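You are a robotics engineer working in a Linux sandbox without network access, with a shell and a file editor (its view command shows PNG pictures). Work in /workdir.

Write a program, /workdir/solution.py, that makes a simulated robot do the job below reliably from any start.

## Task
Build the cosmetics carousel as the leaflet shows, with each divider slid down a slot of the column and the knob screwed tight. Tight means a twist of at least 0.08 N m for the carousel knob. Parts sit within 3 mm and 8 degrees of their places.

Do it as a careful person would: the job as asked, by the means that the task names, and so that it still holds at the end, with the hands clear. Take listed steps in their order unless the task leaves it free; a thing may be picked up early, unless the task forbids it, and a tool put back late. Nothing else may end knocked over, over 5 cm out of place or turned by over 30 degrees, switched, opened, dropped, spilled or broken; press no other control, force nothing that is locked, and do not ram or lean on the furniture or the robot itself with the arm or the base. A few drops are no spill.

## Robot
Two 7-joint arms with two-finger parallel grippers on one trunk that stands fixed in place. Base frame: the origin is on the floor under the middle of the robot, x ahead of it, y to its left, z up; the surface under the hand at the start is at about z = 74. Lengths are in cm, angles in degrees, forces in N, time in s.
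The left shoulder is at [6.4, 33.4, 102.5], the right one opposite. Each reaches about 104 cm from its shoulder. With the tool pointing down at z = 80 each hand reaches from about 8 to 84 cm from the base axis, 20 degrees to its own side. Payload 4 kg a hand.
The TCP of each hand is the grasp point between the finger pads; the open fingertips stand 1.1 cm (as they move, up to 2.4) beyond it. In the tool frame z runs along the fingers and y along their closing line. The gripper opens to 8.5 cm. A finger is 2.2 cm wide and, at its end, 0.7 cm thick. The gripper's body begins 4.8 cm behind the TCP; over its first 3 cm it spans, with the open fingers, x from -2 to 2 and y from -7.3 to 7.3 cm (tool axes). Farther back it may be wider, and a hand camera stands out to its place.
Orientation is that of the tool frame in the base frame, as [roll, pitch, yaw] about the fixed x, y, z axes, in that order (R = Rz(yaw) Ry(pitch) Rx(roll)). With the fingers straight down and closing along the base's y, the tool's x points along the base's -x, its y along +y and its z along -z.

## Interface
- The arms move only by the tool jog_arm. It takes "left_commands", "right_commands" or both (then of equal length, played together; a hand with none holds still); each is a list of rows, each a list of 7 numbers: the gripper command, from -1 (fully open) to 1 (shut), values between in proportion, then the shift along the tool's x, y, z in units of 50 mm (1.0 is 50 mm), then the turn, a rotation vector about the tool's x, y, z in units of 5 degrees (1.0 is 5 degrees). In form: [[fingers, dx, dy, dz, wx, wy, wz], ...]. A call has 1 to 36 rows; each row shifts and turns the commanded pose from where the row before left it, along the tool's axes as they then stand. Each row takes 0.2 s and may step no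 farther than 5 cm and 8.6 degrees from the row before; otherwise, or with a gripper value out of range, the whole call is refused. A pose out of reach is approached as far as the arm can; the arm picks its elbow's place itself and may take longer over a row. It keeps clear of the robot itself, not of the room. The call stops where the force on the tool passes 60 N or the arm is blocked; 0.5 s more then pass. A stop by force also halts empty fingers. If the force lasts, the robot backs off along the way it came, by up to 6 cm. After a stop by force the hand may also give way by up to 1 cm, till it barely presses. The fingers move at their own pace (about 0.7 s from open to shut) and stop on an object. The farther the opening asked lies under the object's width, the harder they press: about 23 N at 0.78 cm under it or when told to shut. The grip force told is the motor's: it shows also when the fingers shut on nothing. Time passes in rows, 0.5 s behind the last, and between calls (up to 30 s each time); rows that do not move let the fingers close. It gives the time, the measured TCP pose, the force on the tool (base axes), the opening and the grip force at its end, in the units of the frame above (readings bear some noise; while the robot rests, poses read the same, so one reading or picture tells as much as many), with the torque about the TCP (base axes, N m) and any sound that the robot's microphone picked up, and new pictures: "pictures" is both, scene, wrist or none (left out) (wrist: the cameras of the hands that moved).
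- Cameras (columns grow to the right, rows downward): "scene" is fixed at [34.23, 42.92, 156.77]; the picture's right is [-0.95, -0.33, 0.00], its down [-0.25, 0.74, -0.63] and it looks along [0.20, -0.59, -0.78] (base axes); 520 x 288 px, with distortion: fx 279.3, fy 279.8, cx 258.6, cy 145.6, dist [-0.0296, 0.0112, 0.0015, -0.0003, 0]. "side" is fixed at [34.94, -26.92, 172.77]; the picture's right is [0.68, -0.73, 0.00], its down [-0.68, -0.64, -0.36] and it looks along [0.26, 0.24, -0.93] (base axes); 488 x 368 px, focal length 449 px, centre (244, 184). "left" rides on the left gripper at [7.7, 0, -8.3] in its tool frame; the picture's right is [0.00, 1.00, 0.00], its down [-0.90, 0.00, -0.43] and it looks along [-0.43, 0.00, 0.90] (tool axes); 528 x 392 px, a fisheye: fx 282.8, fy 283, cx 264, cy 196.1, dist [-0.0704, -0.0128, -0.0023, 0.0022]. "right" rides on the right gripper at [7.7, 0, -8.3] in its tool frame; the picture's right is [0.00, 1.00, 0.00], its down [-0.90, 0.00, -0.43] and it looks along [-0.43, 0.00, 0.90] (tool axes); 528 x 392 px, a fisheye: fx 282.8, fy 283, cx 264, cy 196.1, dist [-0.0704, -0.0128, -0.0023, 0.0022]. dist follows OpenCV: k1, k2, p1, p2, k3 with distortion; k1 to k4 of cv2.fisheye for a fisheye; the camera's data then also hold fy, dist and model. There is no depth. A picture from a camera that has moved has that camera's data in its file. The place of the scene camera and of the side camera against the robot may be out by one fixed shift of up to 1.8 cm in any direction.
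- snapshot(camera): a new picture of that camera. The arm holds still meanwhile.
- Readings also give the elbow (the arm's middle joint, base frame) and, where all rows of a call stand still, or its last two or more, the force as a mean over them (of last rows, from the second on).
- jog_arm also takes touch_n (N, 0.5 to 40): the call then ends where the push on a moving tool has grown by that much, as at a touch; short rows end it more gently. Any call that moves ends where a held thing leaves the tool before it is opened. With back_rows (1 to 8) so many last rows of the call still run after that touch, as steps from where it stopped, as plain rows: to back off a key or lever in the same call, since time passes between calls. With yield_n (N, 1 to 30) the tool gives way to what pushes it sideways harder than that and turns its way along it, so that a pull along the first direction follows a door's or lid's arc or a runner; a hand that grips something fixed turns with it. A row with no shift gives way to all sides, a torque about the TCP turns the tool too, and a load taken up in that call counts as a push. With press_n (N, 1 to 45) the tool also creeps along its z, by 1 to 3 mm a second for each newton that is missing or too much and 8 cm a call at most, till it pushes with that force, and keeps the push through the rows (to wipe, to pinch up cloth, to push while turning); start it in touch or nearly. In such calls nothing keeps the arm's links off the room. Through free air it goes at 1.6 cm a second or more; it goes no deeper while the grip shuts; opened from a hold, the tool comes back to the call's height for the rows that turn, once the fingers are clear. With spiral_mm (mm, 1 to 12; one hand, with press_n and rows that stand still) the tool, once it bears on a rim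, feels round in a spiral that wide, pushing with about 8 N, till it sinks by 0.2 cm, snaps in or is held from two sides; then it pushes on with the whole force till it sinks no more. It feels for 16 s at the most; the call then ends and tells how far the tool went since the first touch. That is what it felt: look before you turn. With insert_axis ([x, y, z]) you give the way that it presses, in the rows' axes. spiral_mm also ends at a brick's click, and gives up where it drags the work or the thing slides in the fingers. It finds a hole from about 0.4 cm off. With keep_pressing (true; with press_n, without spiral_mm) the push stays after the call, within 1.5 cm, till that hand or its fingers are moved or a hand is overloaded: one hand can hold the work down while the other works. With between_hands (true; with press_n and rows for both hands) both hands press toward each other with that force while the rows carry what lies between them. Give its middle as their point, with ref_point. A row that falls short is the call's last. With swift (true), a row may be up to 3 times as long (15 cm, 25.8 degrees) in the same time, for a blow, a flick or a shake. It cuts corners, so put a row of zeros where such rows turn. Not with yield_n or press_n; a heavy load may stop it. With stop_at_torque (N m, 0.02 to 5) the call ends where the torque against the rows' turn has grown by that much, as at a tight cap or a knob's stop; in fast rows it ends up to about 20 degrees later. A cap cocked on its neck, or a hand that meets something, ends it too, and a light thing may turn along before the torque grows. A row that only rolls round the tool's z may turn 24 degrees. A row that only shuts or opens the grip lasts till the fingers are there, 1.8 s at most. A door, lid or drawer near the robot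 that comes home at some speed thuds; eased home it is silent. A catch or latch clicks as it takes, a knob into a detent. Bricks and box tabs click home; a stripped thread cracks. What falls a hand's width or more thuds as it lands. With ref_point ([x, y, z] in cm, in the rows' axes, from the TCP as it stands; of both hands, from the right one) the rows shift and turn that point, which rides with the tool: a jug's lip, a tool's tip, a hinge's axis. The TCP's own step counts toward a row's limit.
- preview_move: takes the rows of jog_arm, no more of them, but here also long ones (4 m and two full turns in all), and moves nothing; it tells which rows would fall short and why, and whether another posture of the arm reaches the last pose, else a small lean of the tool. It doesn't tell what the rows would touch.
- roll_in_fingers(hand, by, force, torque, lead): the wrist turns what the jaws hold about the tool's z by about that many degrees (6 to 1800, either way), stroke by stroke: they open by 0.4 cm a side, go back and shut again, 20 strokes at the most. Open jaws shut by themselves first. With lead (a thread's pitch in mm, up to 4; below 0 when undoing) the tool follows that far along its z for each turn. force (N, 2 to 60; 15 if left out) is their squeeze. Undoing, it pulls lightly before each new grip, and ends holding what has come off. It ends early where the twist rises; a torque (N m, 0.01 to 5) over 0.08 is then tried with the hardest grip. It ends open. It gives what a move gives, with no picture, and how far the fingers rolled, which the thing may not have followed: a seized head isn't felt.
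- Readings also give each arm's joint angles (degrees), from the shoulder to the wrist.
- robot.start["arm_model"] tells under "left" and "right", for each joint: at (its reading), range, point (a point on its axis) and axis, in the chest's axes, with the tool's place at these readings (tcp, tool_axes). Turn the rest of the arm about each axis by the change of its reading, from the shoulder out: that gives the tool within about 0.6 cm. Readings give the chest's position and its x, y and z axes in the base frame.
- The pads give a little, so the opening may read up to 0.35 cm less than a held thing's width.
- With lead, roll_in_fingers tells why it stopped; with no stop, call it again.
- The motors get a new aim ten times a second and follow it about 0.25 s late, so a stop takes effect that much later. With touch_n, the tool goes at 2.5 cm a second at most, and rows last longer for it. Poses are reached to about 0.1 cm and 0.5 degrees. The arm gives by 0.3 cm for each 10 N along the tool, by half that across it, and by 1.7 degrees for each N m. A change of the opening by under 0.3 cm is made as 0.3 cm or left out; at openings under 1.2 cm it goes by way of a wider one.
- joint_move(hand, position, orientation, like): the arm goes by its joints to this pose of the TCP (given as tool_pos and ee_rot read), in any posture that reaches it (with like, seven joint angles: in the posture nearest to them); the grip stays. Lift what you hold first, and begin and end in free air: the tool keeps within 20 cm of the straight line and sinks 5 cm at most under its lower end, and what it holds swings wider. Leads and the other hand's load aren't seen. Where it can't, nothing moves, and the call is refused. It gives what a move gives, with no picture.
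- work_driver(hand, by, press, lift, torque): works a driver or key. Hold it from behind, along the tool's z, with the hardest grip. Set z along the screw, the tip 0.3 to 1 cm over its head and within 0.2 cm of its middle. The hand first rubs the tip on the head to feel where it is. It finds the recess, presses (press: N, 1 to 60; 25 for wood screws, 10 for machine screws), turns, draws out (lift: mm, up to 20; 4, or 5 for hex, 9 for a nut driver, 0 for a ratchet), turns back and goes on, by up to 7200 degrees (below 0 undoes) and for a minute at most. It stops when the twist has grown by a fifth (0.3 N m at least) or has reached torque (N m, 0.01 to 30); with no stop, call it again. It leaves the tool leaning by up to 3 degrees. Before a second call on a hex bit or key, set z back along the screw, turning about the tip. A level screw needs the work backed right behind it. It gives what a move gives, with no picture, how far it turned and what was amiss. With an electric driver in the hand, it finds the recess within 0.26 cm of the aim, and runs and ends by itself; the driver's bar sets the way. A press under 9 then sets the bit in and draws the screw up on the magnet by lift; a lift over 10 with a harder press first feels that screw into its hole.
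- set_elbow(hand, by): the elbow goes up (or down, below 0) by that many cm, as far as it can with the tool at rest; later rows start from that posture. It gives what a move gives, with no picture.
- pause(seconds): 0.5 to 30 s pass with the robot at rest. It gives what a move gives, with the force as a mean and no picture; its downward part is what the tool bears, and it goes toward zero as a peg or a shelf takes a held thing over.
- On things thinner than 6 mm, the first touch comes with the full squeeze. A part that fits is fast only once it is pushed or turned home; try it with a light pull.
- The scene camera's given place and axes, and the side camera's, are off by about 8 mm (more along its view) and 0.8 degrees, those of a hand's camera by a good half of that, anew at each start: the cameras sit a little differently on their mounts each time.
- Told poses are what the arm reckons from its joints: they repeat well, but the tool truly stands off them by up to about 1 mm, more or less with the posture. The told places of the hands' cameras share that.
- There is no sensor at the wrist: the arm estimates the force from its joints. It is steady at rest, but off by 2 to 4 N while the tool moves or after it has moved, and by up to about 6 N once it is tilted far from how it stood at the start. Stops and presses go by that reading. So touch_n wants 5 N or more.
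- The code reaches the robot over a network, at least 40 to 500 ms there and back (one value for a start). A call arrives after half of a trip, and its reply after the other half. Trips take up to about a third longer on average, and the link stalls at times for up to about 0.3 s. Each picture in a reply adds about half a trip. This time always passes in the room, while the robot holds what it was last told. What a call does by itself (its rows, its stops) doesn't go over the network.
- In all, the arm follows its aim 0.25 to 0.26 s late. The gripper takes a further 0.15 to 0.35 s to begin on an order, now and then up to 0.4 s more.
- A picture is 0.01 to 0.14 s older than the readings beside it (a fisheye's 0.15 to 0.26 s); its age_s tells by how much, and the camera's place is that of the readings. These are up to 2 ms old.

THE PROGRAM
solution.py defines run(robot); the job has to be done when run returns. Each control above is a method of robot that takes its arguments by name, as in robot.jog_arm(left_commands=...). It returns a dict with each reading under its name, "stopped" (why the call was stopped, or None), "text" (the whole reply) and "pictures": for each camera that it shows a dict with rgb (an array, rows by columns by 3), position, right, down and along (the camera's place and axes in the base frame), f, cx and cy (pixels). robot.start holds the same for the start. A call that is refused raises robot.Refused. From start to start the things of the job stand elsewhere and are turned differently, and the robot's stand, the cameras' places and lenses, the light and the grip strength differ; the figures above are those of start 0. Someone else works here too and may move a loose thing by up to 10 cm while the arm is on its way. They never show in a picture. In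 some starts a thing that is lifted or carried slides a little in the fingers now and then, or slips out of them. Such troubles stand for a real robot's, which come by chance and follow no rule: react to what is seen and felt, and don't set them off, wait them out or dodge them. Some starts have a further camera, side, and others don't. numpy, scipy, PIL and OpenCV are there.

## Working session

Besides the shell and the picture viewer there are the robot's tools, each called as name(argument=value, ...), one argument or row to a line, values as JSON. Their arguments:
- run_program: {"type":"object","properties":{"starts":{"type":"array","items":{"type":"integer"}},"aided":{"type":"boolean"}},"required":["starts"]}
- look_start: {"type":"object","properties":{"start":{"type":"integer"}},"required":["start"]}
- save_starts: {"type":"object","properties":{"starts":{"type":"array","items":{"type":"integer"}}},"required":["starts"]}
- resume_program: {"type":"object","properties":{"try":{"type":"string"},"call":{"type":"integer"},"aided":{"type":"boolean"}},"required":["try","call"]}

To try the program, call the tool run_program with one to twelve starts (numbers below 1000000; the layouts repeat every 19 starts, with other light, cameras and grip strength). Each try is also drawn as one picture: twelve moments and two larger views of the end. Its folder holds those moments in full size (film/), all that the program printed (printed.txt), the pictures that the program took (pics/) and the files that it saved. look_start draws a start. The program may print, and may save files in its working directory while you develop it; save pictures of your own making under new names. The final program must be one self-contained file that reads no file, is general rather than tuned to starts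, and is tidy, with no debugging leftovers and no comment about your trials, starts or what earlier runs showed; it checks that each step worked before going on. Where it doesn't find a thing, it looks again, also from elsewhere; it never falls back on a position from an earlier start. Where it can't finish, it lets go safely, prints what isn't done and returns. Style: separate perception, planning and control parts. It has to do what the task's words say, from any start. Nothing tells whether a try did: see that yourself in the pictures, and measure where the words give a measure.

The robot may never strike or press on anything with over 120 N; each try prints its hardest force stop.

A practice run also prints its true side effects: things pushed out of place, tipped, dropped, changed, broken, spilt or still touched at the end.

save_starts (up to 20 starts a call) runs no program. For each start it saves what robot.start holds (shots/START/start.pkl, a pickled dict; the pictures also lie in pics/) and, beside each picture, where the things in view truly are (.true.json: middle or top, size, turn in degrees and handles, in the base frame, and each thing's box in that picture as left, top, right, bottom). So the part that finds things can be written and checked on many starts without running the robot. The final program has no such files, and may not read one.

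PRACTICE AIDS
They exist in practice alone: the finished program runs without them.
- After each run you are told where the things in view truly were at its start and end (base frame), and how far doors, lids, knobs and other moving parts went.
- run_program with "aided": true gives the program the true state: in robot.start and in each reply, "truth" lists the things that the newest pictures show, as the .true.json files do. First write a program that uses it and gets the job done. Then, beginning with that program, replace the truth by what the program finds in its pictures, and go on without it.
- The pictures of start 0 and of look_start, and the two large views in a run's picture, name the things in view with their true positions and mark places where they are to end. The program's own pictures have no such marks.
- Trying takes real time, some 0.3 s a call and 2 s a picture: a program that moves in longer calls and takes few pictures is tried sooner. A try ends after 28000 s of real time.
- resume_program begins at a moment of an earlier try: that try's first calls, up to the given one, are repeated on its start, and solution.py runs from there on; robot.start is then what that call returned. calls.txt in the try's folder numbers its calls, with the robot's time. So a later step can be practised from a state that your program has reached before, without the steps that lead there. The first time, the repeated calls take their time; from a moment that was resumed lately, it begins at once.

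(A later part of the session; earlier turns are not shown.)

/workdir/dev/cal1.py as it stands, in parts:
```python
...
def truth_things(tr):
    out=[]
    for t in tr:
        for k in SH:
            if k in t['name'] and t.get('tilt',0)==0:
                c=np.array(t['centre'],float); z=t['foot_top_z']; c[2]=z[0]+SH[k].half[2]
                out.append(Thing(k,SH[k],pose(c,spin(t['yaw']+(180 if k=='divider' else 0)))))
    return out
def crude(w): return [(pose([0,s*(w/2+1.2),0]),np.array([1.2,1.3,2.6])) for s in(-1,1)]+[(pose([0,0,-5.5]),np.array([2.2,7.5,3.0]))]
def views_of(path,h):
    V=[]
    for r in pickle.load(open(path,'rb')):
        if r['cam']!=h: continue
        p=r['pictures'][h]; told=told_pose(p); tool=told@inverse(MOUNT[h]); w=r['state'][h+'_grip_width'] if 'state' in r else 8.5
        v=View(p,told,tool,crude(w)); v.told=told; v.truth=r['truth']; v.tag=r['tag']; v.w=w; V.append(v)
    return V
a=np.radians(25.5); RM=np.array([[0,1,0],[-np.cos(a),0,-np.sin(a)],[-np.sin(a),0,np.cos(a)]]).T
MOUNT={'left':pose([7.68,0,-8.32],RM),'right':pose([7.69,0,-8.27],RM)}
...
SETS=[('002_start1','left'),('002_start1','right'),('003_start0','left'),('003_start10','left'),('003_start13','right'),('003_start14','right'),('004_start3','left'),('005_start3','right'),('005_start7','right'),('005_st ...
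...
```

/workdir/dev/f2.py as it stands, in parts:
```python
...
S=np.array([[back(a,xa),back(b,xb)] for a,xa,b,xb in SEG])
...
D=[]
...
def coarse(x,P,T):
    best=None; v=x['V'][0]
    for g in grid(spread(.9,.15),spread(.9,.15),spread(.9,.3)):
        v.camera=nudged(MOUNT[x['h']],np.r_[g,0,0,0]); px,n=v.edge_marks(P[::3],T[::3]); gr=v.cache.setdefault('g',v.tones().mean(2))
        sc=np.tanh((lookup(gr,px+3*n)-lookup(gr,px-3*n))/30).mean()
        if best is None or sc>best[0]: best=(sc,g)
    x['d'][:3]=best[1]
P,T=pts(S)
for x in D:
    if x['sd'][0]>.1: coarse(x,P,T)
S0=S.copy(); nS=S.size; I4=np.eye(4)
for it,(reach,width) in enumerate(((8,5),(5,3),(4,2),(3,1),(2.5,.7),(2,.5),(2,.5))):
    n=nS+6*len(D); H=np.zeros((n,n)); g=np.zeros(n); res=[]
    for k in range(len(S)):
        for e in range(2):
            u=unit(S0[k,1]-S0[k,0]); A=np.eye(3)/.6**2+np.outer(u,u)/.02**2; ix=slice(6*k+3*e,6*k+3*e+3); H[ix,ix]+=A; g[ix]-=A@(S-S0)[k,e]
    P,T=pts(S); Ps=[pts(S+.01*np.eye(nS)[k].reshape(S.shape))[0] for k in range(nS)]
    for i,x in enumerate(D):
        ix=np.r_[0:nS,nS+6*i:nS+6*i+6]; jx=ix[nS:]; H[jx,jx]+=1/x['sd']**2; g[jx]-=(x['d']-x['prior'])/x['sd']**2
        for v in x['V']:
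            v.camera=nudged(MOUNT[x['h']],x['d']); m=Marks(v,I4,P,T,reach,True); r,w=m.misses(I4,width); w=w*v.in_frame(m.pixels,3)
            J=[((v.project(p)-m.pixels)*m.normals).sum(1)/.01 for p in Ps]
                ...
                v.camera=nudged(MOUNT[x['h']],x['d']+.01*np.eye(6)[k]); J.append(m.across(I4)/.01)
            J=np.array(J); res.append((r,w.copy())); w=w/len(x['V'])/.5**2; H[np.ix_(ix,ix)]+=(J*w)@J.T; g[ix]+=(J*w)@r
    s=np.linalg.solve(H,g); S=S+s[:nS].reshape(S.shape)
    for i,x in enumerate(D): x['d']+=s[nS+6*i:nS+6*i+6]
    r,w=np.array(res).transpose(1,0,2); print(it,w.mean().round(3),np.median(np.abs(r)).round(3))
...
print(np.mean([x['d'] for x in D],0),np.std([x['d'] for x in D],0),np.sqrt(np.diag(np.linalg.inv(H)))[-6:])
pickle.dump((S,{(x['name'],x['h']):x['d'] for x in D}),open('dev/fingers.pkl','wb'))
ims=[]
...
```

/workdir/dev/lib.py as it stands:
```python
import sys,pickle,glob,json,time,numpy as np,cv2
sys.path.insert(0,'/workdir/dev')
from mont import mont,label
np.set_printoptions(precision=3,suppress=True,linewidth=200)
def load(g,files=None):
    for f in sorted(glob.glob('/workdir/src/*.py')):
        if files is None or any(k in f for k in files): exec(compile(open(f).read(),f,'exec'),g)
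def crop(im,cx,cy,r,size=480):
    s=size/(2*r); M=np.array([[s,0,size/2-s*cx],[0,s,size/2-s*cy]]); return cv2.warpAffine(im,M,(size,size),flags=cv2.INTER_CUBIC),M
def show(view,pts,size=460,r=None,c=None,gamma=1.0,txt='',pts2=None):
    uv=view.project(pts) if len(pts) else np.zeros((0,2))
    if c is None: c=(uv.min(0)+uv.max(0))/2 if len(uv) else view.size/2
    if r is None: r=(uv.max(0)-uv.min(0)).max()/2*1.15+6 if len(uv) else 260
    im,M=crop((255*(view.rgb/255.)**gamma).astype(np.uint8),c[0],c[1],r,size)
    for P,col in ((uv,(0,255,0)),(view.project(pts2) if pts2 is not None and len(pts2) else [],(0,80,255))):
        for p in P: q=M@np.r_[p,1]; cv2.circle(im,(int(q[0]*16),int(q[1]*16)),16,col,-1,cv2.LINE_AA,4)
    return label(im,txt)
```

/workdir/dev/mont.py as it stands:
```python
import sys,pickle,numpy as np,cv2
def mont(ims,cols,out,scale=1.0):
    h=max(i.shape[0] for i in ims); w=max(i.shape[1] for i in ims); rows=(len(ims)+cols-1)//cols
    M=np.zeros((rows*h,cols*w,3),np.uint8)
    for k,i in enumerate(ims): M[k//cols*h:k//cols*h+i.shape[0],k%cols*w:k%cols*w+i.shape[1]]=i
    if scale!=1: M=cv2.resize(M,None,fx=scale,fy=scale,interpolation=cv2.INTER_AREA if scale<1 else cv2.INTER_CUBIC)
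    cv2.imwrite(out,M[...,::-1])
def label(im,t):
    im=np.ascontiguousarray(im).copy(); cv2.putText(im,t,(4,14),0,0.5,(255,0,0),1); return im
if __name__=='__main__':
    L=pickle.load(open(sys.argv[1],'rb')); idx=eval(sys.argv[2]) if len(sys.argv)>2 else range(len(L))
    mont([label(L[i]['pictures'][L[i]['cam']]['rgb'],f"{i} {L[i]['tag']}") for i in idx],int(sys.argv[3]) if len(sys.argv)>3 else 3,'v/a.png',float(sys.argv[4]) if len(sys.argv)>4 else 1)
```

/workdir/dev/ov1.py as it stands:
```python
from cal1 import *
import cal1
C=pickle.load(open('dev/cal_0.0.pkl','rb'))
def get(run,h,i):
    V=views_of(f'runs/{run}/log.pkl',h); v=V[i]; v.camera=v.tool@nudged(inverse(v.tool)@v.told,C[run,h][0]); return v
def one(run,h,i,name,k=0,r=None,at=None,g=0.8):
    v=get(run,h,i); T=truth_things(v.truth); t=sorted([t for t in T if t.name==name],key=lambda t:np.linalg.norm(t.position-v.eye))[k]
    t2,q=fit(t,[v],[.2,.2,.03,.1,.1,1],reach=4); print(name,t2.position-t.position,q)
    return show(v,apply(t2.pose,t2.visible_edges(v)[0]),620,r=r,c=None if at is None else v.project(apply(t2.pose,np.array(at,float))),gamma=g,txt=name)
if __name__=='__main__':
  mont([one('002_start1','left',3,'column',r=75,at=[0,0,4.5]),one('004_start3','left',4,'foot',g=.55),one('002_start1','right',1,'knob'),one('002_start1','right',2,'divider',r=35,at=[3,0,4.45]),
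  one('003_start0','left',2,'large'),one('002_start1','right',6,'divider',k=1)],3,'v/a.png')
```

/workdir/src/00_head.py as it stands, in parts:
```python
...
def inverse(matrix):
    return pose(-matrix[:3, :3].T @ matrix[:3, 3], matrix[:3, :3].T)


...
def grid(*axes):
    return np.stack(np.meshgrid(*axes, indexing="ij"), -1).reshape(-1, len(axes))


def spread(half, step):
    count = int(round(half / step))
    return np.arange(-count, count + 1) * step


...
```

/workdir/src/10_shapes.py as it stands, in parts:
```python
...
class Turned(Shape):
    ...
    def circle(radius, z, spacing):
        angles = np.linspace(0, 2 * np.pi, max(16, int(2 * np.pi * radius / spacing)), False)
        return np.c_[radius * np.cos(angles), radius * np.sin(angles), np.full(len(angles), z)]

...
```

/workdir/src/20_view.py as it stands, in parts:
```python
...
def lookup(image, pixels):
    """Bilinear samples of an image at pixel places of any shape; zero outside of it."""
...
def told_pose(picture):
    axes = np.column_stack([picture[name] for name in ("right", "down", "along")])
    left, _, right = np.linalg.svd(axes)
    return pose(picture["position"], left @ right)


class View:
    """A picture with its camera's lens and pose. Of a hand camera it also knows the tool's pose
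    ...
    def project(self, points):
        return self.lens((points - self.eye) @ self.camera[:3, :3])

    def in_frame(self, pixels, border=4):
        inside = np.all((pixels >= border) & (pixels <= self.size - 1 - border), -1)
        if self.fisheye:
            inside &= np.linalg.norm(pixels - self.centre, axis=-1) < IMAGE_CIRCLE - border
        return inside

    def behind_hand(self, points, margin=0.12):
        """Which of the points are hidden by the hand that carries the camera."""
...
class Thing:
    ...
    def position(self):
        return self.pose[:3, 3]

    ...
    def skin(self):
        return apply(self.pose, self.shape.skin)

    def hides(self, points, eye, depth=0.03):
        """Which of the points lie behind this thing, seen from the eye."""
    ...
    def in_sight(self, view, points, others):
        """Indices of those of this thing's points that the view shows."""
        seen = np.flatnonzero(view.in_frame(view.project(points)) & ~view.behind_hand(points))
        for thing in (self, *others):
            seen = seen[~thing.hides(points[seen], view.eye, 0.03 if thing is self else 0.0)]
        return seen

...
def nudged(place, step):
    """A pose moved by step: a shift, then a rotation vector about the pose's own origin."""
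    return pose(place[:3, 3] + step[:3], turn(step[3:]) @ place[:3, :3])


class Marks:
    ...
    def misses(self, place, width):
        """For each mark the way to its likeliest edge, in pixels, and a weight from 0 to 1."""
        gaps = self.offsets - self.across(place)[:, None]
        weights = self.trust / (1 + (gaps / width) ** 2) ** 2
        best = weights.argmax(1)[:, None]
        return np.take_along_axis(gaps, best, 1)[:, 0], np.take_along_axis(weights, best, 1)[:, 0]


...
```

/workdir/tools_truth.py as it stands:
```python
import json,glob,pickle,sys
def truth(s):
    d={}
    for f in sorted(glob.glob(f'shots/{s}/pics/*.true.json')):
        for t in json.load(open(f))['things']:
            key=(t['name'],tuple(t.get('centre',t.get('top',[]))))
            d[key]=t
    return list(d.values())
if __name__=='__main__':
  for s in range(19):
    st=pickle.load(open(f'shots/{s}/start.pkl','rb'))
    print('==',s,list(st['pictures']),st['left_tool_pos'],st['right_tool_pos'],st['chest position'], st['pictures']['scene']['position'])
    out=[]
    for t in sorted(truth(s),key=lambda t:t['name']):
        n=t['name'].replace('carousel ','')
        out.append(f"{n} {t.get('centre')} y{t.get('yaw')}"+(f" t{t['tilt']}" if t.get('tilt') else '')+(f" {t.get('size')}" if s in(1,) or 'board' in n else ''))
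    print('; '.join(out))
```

View /workdir/v/a.png

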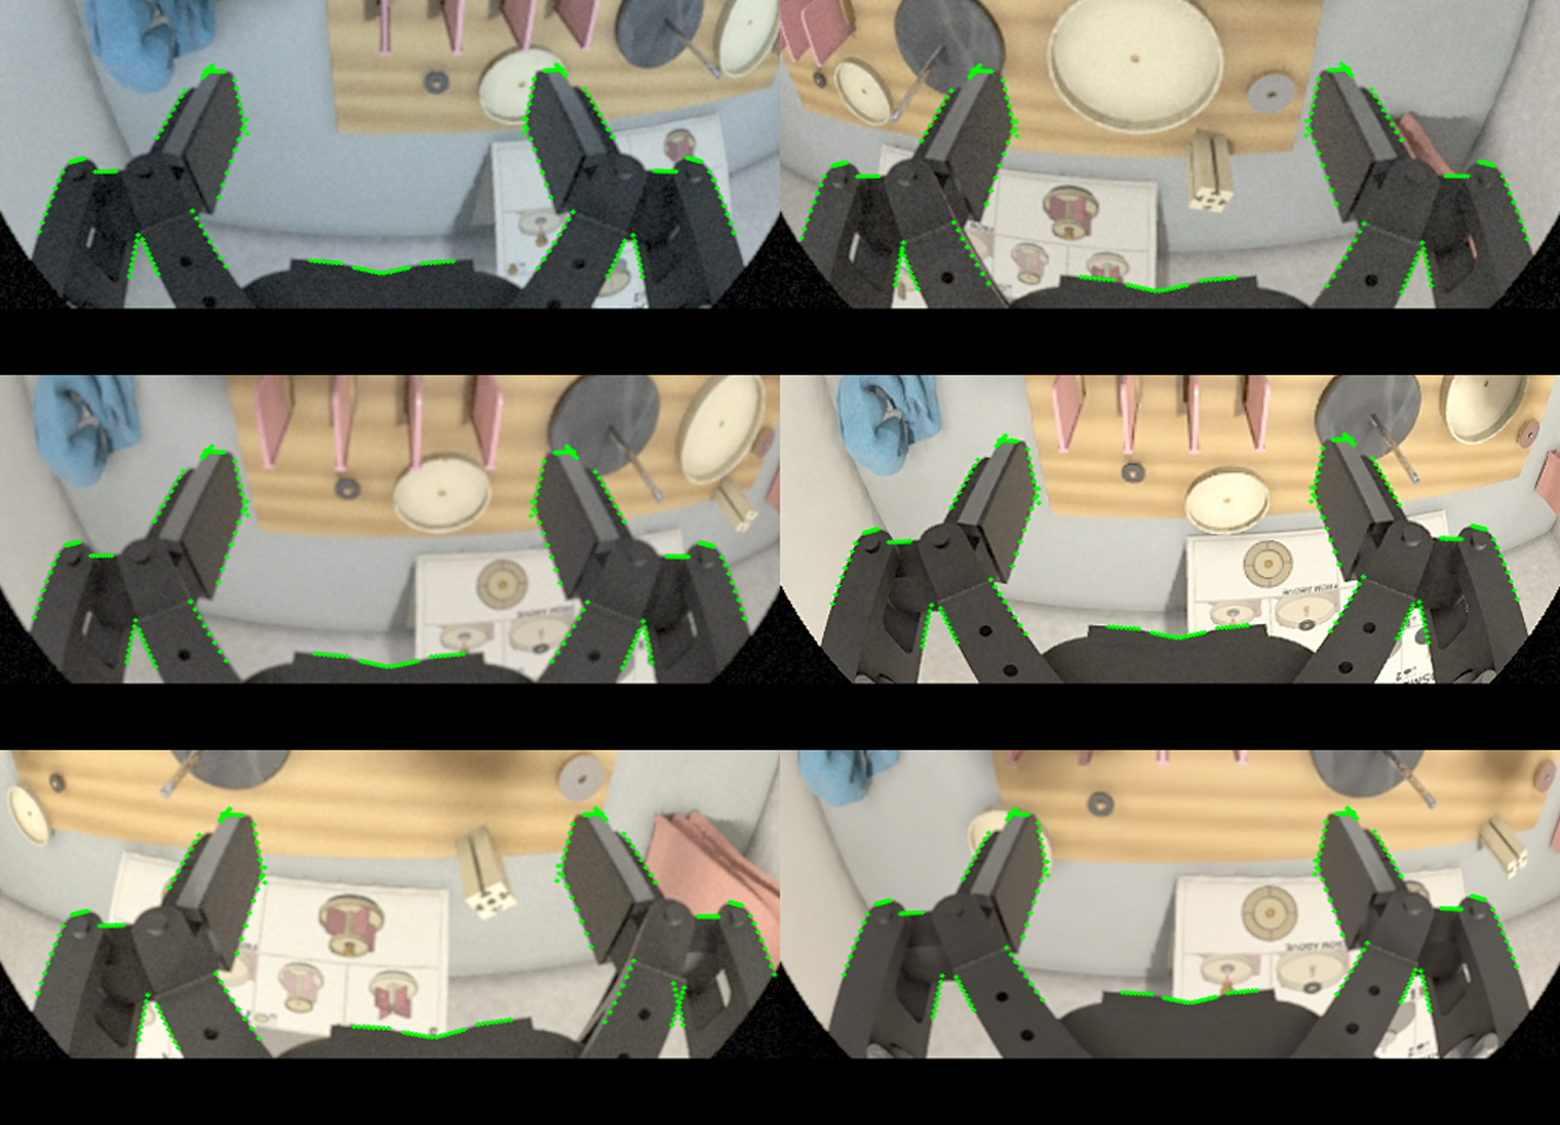

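```bash
cd /workdir && python3 - <<'E'
s=open('dev/f2.py').read()
s=s.replace("""for x in D:
    if x['sd'][0]>.1: coarse(x,P,T)""","""Sold,old=pickle.load(open('dev/fingers.pkl','rb'))
for x in D: x['d']=old[x['name'],x['h']].copy(); x['b']=0.
keep=[0,1,2,4,5,6,7,8,9,10,11,12]; S=Sold[keep]; eye=MOUNT['left'][:3,3]
S[:4]=eye+(S[:4]-eye)*1.035
S[1,:,1]=S[2,:,1]=-4.265
S[1,:,2]=S[0,:,2]=1.0
SD=np.full(S.shape,.6); SD[1:3,:,1]=float(sys.argv[1])""")
s=s.replace("A=np.eye(3)/.6**2+","A=np.diag(1/SD[k,e]**2)+")
s=s.replace("n=nS+6*len(D);","n=nS+7*len(D);")
s=s.replace("ix=np.r_[0:nS,nS+6*i:nS+6*i+6]; jx=ix[nS:];","ix=np.r_[0:nS,nS+7*i:nS+7*i+7]; jx=ix[nS:-1]; H[ix[-1],ix[-1]]+=1/.3**2; g[ix[-1]]-=x['b']/.3**2;")
s=s.replace("r,w=m.misses(I4,width);","m.offsets=m.offsets-x['b']; r,w=m.misses(I4,width);")
s=s.replace("J=np.array(J);","J=np.array(J+[np.ones(len(r))]);")
s=s.replace("x['d']+=s[nS+6*i:nS+6*i+6]","x['d']+=s[nS+7*i:nS+7*i+6]; x['b']+=s[nS+7*i+6]")
s=s.replace("((8,5),(5,3),(4,2),(3,1),","((8,5),(5,3),(4,2),(3,1),(3,1),").replace("'dev/fingers.pkl','wb'","'dev/fingers%s.pkl'%sys.argv[1],'wb'").replace("[-6:])","[-7:],np.std([x['b'] for x in D])); print(np.std([x['d']-x['prior'] for x in D[:11]],0))")
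open('dev/f3.py','w').write(s)
E
(python3 dev/f3.py 0.01 > /tmp/a1 &  python3 dev/f3.py 0.6 > /tmp/a2; wait); tail -n 29 /tmp/a1; tail -n 29 /tmp/a2 | cut -c1-200 | sed -n '1,14p;27,30p'
```

```text
5 0.74 0.154
6 0.68 0.149
7 0.682 0.145
[[ 1.04 -4.94  0.77  1.02 -4.39  0.79]
 [ 0.7  -4.26  1.04 -1.5  -4.26  0.97]
 [-1.06 -4.26  1.08 -1.08 -4.26 -2.14]
 [ 0.73 -5.55 -1.91  0.7  -5.56  0.15]
 [ 0.77 -6.63 -3.45  0.75 -6.1  -3.24]
 [ 1.22 -7.06 -6.26  1.22 -7.31 -4.38]
 [ 1.7  -3.13 -4.75  1.72 -2.27 -5.76]
 [ 1.75 -3.35 -6.27  1.72 -3.9  -5.63]
 [ 1.07 -1.13 -4.93  1.04 -0.64 -4.94]
 [ 1.06 -0.41 -5.03  1.05 -0.02 -5.13]
 [-1.02 -6.11 -4.08 -1.14 -6.02 -5.3 ]
 [ 1.24 -7.11 -3.64  1.24 -6.68 -3.53]]
[0.186 0.304 0.134 0.122 0.085 0.134 0.124 0.124 0.21  0.115 0.117 0.217] [0.603 0.481 0.727 0.731 0.868 0.632 0.695 0.719 0.628 0.753 0.72  0.625]
002_start1 [-0.647 -0.393  0.237 -0.322  0.22  -0.061] [-0.09  -0.063 -0.006 -0.14   0.023  0.103]
002_start1 [ 0.183  0.422  0.092 -0.089 -0.416 -0.337] [ 0.107 -0.117 -0.041 -0.051 -0.132  0.171]
003_start0 [-0.117 -0.005 -0.346 -0.238  0.119  0.096] [ 0.027 -0.037 -0.15  -0.06  -0.012 -0.006]
003_start10 [ 0.435 -0.449  0.1   -0.194 -0.356  0.21 ] [-0.034 -0.111 -0.065 -0.111  0.075  0.128]
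003_start13 [-0.055 -0.438  0.175  0.362  0.364  0.172] [-0.029 -0.097  0.184  0.133  0.058 -0.424]
003_start14 [ 0.185  0.277 -0.25  -0.37  -0.386 -0.178] [-0.02  -0.029 -0.053 -0.074  0.034  0.065]
004_start3 [-0.497 -0.13   0.647 -0.507  0.447 -0.292] [ 0.004  0.101  0.002  0.059  0.061 -0.108]
005_start3 [-0.294  0.155 -0.351 -0.021 -0.073 -0.462] [-0.001 -0.056 -0.036  0.114 -0.013  0.028]
005_start7 [ 0.037  0.096 -0.115  0.167 -0.094  0.02 ] [ 0.11   0.029  0.142 -0.066 -0.04  -0.02 ]
005_start15 [-0.05  -0.017 -0.192 -0.135  0.134 -0.236] [ 0.026 -0.086  0.044 -0.023 -0.014 -0.182]
004_start4 [-0.841  0.21   0.568  0.228  0.167 -0.102] [-0.036  0.068  0.018 -0.061 -0.023  0.029]
[-0.088 -0.013 -0.056 -0.13  -0.002 -0.131] [0.329 0.332 0.358 0.291 0.28  0.22 ] [0.017 0.011 0.018 0.051 0.09  0.043 0.072] 0.14388556774276262
[0.058 0.07  0.09  0.085 0.056 0.16 ]
5 0.664 0.189
6 0.608 0.176
7 0.618 0.167
[[ 1.26 -4.94  0.42  1.36 -4.38  0.33]
 [ 0.7  -3.97  0.43 -1.5  -4.27  0.9 ]
 [-0.61 -4.04  1.08 -0.63 -4.04 -2.14]
 [ 1.06 -5.28 -1.9   1.   -5.31  0.15]
 [ 1.11 -6.47 -3.74  1.06 -5.94 -3.52]
 [ 1.54 -6.72 -6.21  1.52 -6.98 -4.33]
 [ 1.97 -3.13 -4.74  2.   -2.27 -5.75]
 [ 2.03 -3.32 -6.21  1.97 -3.87 -5.58]
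 [ 1.37 -1.13 -5.09  1.36 -0.64 -5.09]
 [ 1.37 -0.43 -5.18  1.35 -0.03 -5.27]
 [-0.51 -5.76 -4.17 -0.73 -5.74 -5.37]
004_start4 [-0.809  0.202  0.546  0.23   0.161 -0.087] [-0.005  0.06  -0.004 -0.059 -0.029  0.044]
[-0.095 -0.012 -0.048 -0.128 -0.003 -0.125] [0.312 0.316 0.341 0.289 0.277 0.22 ] [0.018 0.012 0.019 0.058 0.1   0.045 0.075] 0.14153078924724088
[0.052 0.068 0.086 0.077 0.051 0.162]
```

```bash
cd /workdir && cat > dev/c1.py <<'E'
from cal1 import *
import os
sys.path.insert(0,'/workdir'); from tools_truth import truth
S,MD=pickle.load(open('dev/fingers0.01.pkl','rb'))
def md(s,h):
    for (n,hh),d in MD.items():
        if hh==h and (n==str(s) or n.endswith('start%d'%s)): return d
def startview(s,h):
    p=pickle.load(open(f'shots/{s}/start.pkl','rb'))['pictures'][h]; told=told_pose(p); tool=told@inverse(MOUNT[h])
    v=View(p,tool@nudged(MOUNT[h],md(s,h)),tool,crude(8.5)); v.truth=truth(s); return v
def white(v):
    P=grid(np.arange(30,46.),np.arange(-45,45.),[74.]); P=P[v.in_frame(v.project(P))&~v.behind_hand(P)]; return np.median(lookup(v.rgb.astype(np.float32),v.project(P)),0)
def feat(c,w):
    l=np.log((c+4)/(w+4)); return np.c_[l[:,0]-l[:,1],l[:,2]-l[:,1],l[:,1]]
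R={}
def add(v,w):
    T=truth_things(v.truth); im=cv2.GaussianBlur(v.rgb.astype(np.float32),(0,0),.8)
    for t in T:
        P=t.skin(); P=P[t.in_sight(v,P,[o for o in T if o is not t])]
        P=P[(P[:,2]>t.position[2]-t.shape.half[2]+.1)]
        if len(P)>8 and np.linalg.norm(t.position-v.eye)<55:
            f=feat(lookup(im,v.project(P)),w); R.setdefault(t.name,[]).append(f[np.random.choice(len(f),30)])
    b=[t for t in v.truth if 'board' in t['name']]
    if b:
      c=b[0]['centre']
      for n,P in (('board',grid(c[0]+spread(12,1),c[1]+spread(37,1),[74.9])),('table',grid(np.arange(30,c[0]-15),spread(45,1),[74.]))):
        P=P[v.in_frame(v.project(P))&~v.behind_hand(P,.5)]
        for t in T: P=P[~t.hides(P,v.eye,-.4)] if len(P) else P
        if len(P)>20: f=feat(lookup(im,v.project(P)),w); R.setdefault(n,[]).append(f[np.random.choice(len(f),30)])
W={}
for s in range(19):
    for h in('left','right'):
        v=startview(s,h); W[s,h]=white(v); add(v,W[s,h])
print(np.array(list(W.values())).astype(int).tolist())
for run,h in SETS:
    s=int(run.split('start')[1])
    for v in views_of(f'runs/{run}/log.pkl',h):
        if v.w>8 or 'pre' in v.tag: v.camera=v.tool@nudged(MOUNT[h],md(s,h)); add(v,W[s,h])
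cols=dict(foot=(0,0,0),bearing=(0,0,255),washer=(0,160,160),large=(0,200,0),small=(120,255,0),column=(0,110,0),divider=(255,0,200),knob=(255,0,0),board=(255,160,0),table=(140,140,140))
A=np.full((700,1500,3),255,np.uint8)
for n,F in R.items():
    F=np.vstack(F); print(n,len(F),np.percentile(F,[10,50,90],axis=0).T.round(2).tolist())
    for f in F[np.random.choice(len(F),500)]:
        cv2.circle(A,(int(200+f[0]*600),int(100-f[1]*350)),2,cols[n],-1); cv2.circle(A,(int(1300+f[2]*250),int(100-f[1]*350)),2,cols[n],-1)
cv2.imwrite('v/a.png',A[...,::-1])
E
time python3 dev/c1.py
```

```text
[[175, 175, 174], [147, 168, 179], [201, 202, 188], [175, 181, 173], [166, 169, 162], [171, 173, 166], [186, 202, 202], [221, 218, 206], [200, 210, 199], [216, 214, 197], [221, 220, 199], [210, 205, 189], [224, 233, 226], [215, 223, 221], [150, 155, 153], [149, 155, 154], [192, 183, 162], [153, 150, 133], [181, 193, 199], [197, 208, 215], [187, 186, 183], [199, 203, 198], [204, 213, 212], [213, 218, 208], [195, 189, 169], [190, 184, 164], [195, 196, 186], [209, 217, 209], [183, 183, 167], [180, 183, 171], [183, 187, 185], [184, 177, 170], [169, 172, 161], [203, 203, 190], [147, 147, 138], [174, 174, 164], [217, 211, 191], [227, 217, 196]]
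large 1290 [[0.04, 0.09, 0.17], [-0.32, -0.2, -0.14], [-0.64, -0.03, 0.22]]
divider 5640 [[0.35, 0.48, 0.57], [-0.32, -0.08, 0.04], [-1.29, -0.81, -0.44]]
foot 2070 [[0.0, 0.04, 0.25], [-0.36, -0.0, 0.03], [-1.4, -0.97, -0.54]]
board 2580 [[0.22, 0.25, 0.29], [-0.47, -0.41, -0.35], [-0.86, -0.25, -0.08]]
table 2160 [[-0.01, 0.0, 0.01], [-0.02, -0.0, 0.01], [-0.54, -0.02, 0.07]]
small 870 [[0.07, 0.1, 0.24], [-0.38, -0.2, -0.17], [-0.72, -0.03, 0.19]]
washer 960 [[0.02, 0.11, 0.22], [-0.28, -0.1, 0.01], [-1.47, -1.02, -0.71]]
bearing 810 [[0.04, 0.09, 0.3], [-0.41, -0.05, -0.01], [-0.82, -0.43, -0.26]]
column 900 [[0.07, 0.14, 0.21], [-0.38, -0.28, -0.15], [-1.03, -0.54, -0.2]]
knob 750 [[0.09, 0.26, 0.43], [-1.27, -0.73, -0.18], [-1.07, -0.68, -0.29]]
real	0m2.834s
user	0m2.604s
sys	0m0.294s
```

View /workdir/v/a.png

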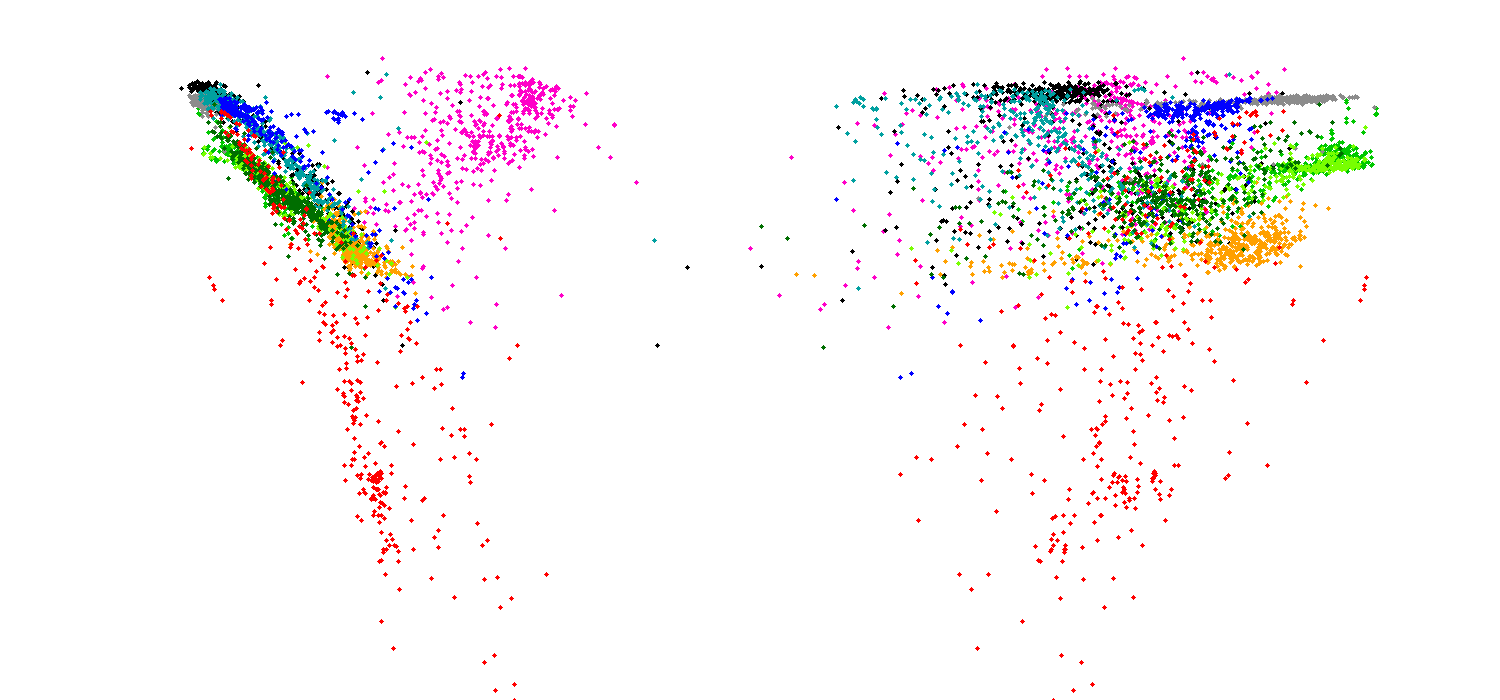

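```bash
cd /workdir && python3 - <<'E'
from tools_truth import truth
for s in range(19):
    T=truth(s); g=lambda n:[t for t in T if n in t['name']]
    f=lambda n:' '.join(f"{t['centre'][0]:.0f},{t['centre'][1]:.0f}"+(f"t{t['tilt']}" if t.get('tilt') else '') for t in g(n))
    print(s,'F',f('foot'),'| L',f('large'),'| C',f('column'),'| S',f('small'),'| K',f('knob'),'|',[(t['name'][:8],t.get('centre'),t.get('size')) for t in T if not any(k in t['name'] for k in('foot','dish','column','knob','washer','bearing','divider','board'))])
E
python3 -c "
import sys;sys.path.insert(0,'dev')
from lib import *
mont([pickle.load(open(f'shots/{s}/start.pkl','rb'))['pictures']['scene']['rgb'] for s in (1,3,7,9,12,14,16,17,18)],3,'v/a.png')"
```

```text
0 F 59,-10 | L 60,10 | C 42,-5t90 | S 68,-28 | K 72,-18 | [('blue t-s', [58.3, -70.5, 77.2], None)]
1 F 64,5 | L 66,26 | C 62,37 | S 72,-12 | K 48,-37 | []
2 F 64,0 | L 66,20 | C 77,28 | S 72,-18 | K 56,-43 | []
3 F 59,0 | L 60,20 | C 72,29 | S 71,-15 | K 78,-27 | []
4 F 59,5 | L 56,24 | C 50,41 | S 72,-11 | K 49,-4 | []
5 F 59,0 | L 48,43t4 | C 73,25 | S 73,-39 | K 40,-34t90 | [('carousel', [88.2, 0.6, 87.3], [42.0, 19.3, 26.5])]
6 F 69,0 | L 61,19 | C 55,38 | S 78,-18 | K 62,-39 | []
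7 F 59,0 | L 54,19 | C 42,42t90 | S 66,-17 | K 53,-46 | []
8 F 64,5 | L 51,43t5 | C 49,17 | S 80,-26 | K 65,-32 | []
9 F 69,-10 | L 61,9 | C 61,26 | S 78,-28 | K 51,-47t180 | []
10 F 59,-10 | L 49,23 | C 78,10t39 | S 56,-52t6 | K 74,-19 | [('blue t-s', [58.3, -70.5, 77.2], None)]
11 F 64,5 | L 66,26 | C 48,22 | S 81,-28t8 | K 79,-2 | [('blue t-s', [63.3, -55.6, 77.2], None)]
12 F 69,0 | L 70,20 | C 53,13 | S 79,-16 | K 51,-14 | []
13 F 59,0 | L 58,21 | C 74,11 | S 56,-43t6 | K 77,-11t73 | [('blue t-s', [58.3, -60.5, 77.2], None), ('carousel', [89.1, 1.4, 87.3], [42.0, 19.3, 26.5])]
14 F 69,0 | L 67,20 | C 82,18 | S 76,-16 | K 68,-45t180 | []
15 F 59,5 | L 45,26t5 | C 53,49 | S 68,-32 | K 54,-42 | []
16 F 69,5 | L 68,24 | C 67,43 | S 78,-12 | K 87,-27 | []
17 F 59,5 | L 69,26 | C 84,39 | S 66,-12 | K 65,-41 | [('blue t-s', [58.3, -55.6, 77.2], None)]
18 F 64,10 | L 66,30 | C 79,30 | S 82,-20t7 | K 60,-1 | []
```

View /workdir/v/a.png

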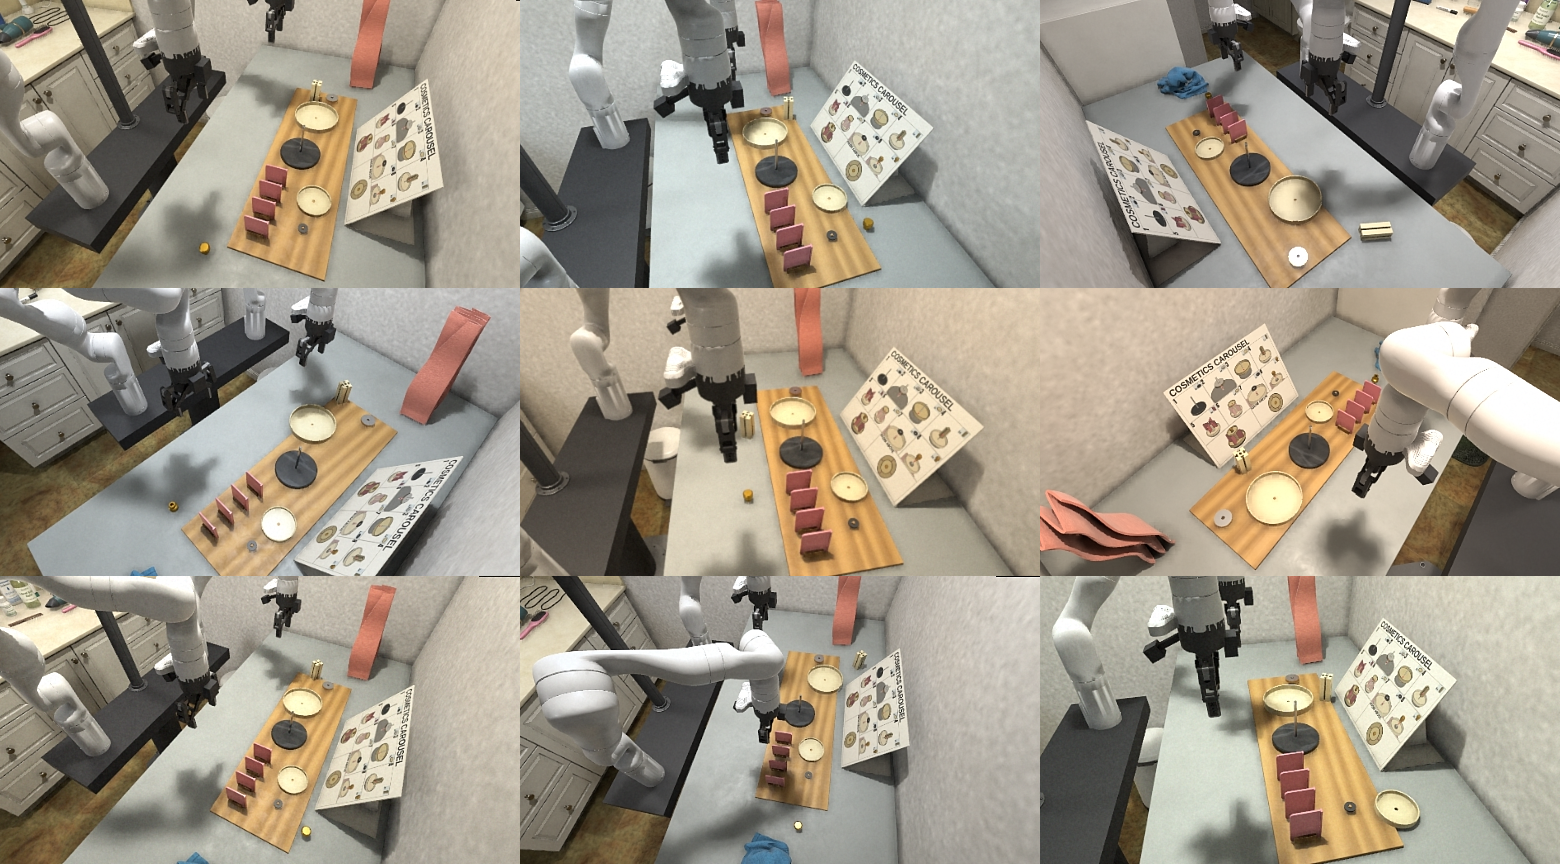

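```bash
cd /workdir && cat > dev/a1.py <<'E'
from cal1 import *
sys.path.insert(0,'/workdir'); from tools_truth import truth
G=grid(np.arange(-20,45,1.),np.arange(38,90,1.),np.arange(75,140,1.)); yes=np.zeros(len(G)); n=np.zeros(len(G))
for s in range(19):
    f=np.array([t for t in truth(s) if 'foot' in t['name']][0]['centre'])*[1,1,0]
    for k,p in pickle.load(open(f'shots/{s}/start.pkl','rb'))['pictures'].items():
        if k not in('scene','side'): continue
        v=View(p); l=np.log(v.rgb+4.); m=((l[...,0]-l[...,1])>.25)&((l[...,2]-l[...,1])>-.3); m=cv2.dilate(m.astype(np.uint8),np.ones((5,5),np.uint8)).astype(np.float32)
        px=v.project(G+f); ok=v.in_frame(px)&(((G+f-v.eye)@v.camera[:3,2])>5); n+=ok; yes+=ok*lookup(m,px)
o=G[(n>3)&(yes>.75*n)]
for z in range(76,140,6):
    q=o[o[:,2]==z]
    if len(q): print(z,q.min(0)[:2],q.max(0)[:2])
E
python3 dev/a1.py
```

```text
76 [12. 48.] [23. 89.]
82 [11. 46.] [22. 89.]
88 [ 9. 45.] [21. 89.]
94 [ 9. 44.] [20. 89.]
100 [ 9. 43.] [20. 89.]
106 [ 9. 44.] [19. 74.]
112 [ 9. 50.] [19. 63.]
```

```bash
cd /workdir && python3 - <<'E'
import pickle,numpy as np
S,_=pickle.load(open('dev/fingers0.01.pkl','rb'))
S[1,1]=S[1,0]+(S[1,1]-S[1,0])*0.73; S[2,0]=S[2,0]+(S[2,1]-S[2,0])*0.07
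print(S.reshape(-1,6).round(3).tolist())
E
cat > dev/ov3.py <<'E'
from ov1 import *
from c1 import md
def plane(v,o,ex,ey,r,size=520,g=.7,step=0.5):
    u=(np.arange(size)-size/2)*2*r/size; P=o+u[None,:,None]*ex-u[:,None,None]*ey
    im=lookup((255*(v.rgb/255.)**g).astype(np.uint8),v.project(P))
    for k in spread(r,step):
        q=int(round(size/2+k*size/2/r)); c=(0,255,0) if abs(k)<1e-6 else (255,0,0) if abs(k/step%2)<1e-6 else (0,0,255)
        if 0<=q<size: im[q,::8]=c; im[::8,q]=c
    return im
E
python3 - <<'E'
import pickle,glob
for f in sorted(glob.glob('/workdir/runs/*/log.pkl')):
    L=pickle.load(open(f,'rb')); print(f[14:-8],[(i,r['cam'][0],r['tag']) for i,r in enumerate(L)] if '005' in f or '004' in f else len(L))
E
```

```text
[[1.042, -4.942, 0.768, 1.018, -4.393, 0.791], [0.704, -4.263, 1.04, -0.904, -4.264, 0.992], [-1.061, -4.263, 0.853, -1.076, -4.262, -2.137], [0.728, -5.553, -1.906, 0.704, -5.563, 0.149], [0.775, -6.628, -3.453, 0.749, -6.097, -3.237], [1.223, -7.058, -6.261, 1.219, -7.306, -4.375], [1.698, -3.13, -4.749, 1.724, -2.271, -5.757], [1.747, -3.354, -6.272, 1.722, -3.903, -5.632], [1.069, -1.13, -4.932, 1.039, -0.643, -4.94], [1.057, -0.408, -5.034, 1.045, -0.017, -5.126], [-1.024, -6.109, -4.077, -1.142, -6.019, -5.302], [1.236, -7.106, -3.642, 1.238, -6.685, -3.526]]
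002_start1 14
003_start0 9
003_start10 10
003_start13 9
003_start14 9
004_start13 [(0, 'l', 'step'), (1, 'l', 'step'), (2, 'l', 'step'), (3, 'l', 'step'), (4, 'l', 'step'), (5, 'l', 'step'), (6, 'l', 'step'), (7, 'l', 'step'), (8, 'l', 'step'), (9, 'l', 'step'), (10, 'l', 'step'), (11, 'l', 'step'), (12, 'r', 'hand0'), (13, 'r', 'hand-90'), (14, 'r', 'shut'), (15, 'r', 'hand-160')]
004_start15 [(0, 'r', 'washer pre'), (1, 'r', 'washer grip'), (2, 'r', 'washer above'), (3, 'r', 'washer in'), (4, 'r', 'washer down'), (5, 'r', 'washer left'), (6, 'r', 'small pre'), (7, 'r', 'small grip'), (8, 'r', 'small above'), (9, 'r', 'small in'), (10, 'r', 'small down'), (11, 'r', 'small left')]
004_start3 [(0, 'l', 'bearing pre'), (1, 'l', 'bearing grip'), (2, 'l', 'bearing above'), (3, 'l', 'bearing in'), (4, 'l', 'bearing down'), (5, 'l', 'bearing left'), (6, 'l', 'large pre'), (7, 'l', 'large grip'), (8, 'l', 'large above'), (9, 'l', 'large in'), (10, 'l', 'large down'), (11, 'l', 'large left'), (12, 'l', 'column pre'), (13, 'l', 'column grip'), (14, 'l', 'column above'), (15, 'l', 'column in'), (16, 'l', 'column down'), (17, 'l', 'column left'), (18, 'r', 'divider pre'), (19, 'r', 'divider grip'), (20, 's', 's'), (21, 'r', 'div above'), (22, 'r', 'div in'), (23, 'r', 'div down'), (24, 'r', 'divider left')]
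004_start4 [(0, 'l', 'column pre'), (1, 'l', 'column grip'), (2, 'l', 'column above'), (3, 'l', 'column in'), (4, 'l', 'column down'), (5, 'l', 'column left'), (6, 'r', 'divider pre'), (7, 'r', 'divider grip'), (8, 's', 's'), (9, 'r', 'div above'), (10, 'r', 'div in'), (11, 'r', 'div down'), (12, 'r', 'divider left'), (13, 'r', 'divider pre'), (14, 'r', 'divider grip'), (15, 's', 's'), (16, 'r', 'div above'), (17, 'r', 'div in'), (18, 'r', 'div down'), (19, 'r', 'divider left')]
004_start7 [(0, 'r', 'knob pre'), (1, 'r', 'knob grip'), (2, 'r', 'knob above'), (3, 'r', 'knob in'), (4, 'r', 'knob down'), (5, 'r', 'rolled'), (6, 'r', 'knob left')]
005_start13 [(0, 'r', 'hand0'), (1, 'r', 'hand-90'), (2, 'r', 'shut'), (3, 'r', 'hand-160')]
005_start15 [(0, 'r', 'washer pre'), (1, 'r', 'washer grip'), (2, 'r', 'washer above'), (3, 'r', 'washer in'), (4, 'r', 'washer down'), (5, 'r', 'washer left'), (6, 'r', 'small pre'), (7, 'r', 'small grip'), (8, 'r', 'small above'), (9, 'r', 'small in'), (10, 'r', 'small down'), (11, 'r', 'small left')]
005_start3 [(0, 'l', 'column pre'), (1, 'l', 'column grip'), (2, 'l', 'column above'), (3, 'l', 'column in'), (4, 'l', 'column down'), (5, 'l', 'column left'), (6, 'r', 'divider pre'), (7, 'r', 'divider grip'), (8, 's', 's'), (9, 'r', 'div above'), (10, 'r', 'div in'), (11, 'r', 'div down'), (12, 'r', 'divider left'), (13, 'r', 'divider pre'), (14, 'r', 'divider grip'), (15, 's', 's'), (16, 'r', 'div above'), (17, 'r', 'div in'), (18, 'r', 'div down'), (19, 'r', 'divider left')]
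005_start7 [(0, 'r', 'knob pre'), (1, 'r', 'knob grip'), (2, 'r', 'knob above'), (3, 'r', 'knob in'), (4, 'r', 'knob down'), (5, 'r', 'rolled'), (6, 'r', 'rolled'), (7, 'r', 'rolled'), (8, 'r', 'knob left')]
```

```bash
cd /workdir && cat > dev/m2.py <<'E'
from lib import *
def g(run,i): r=pickle.load(open(f'runs/{run}/log.pkl','rb'))[i]; return label(r['pictures'][r['cam']]['rgb'],r['tag'])
mont([g('004_start3',2),g('004_start3',8),g('005_start3',2),g('005_start3',9),g('005_start3',12),g('005_start15',2),g('005_start15',8),g('005_start7',2),g('005_start13',2)],3,'v/a.png')
E
python3 dev/m2.py
```

```text
(no output)
```

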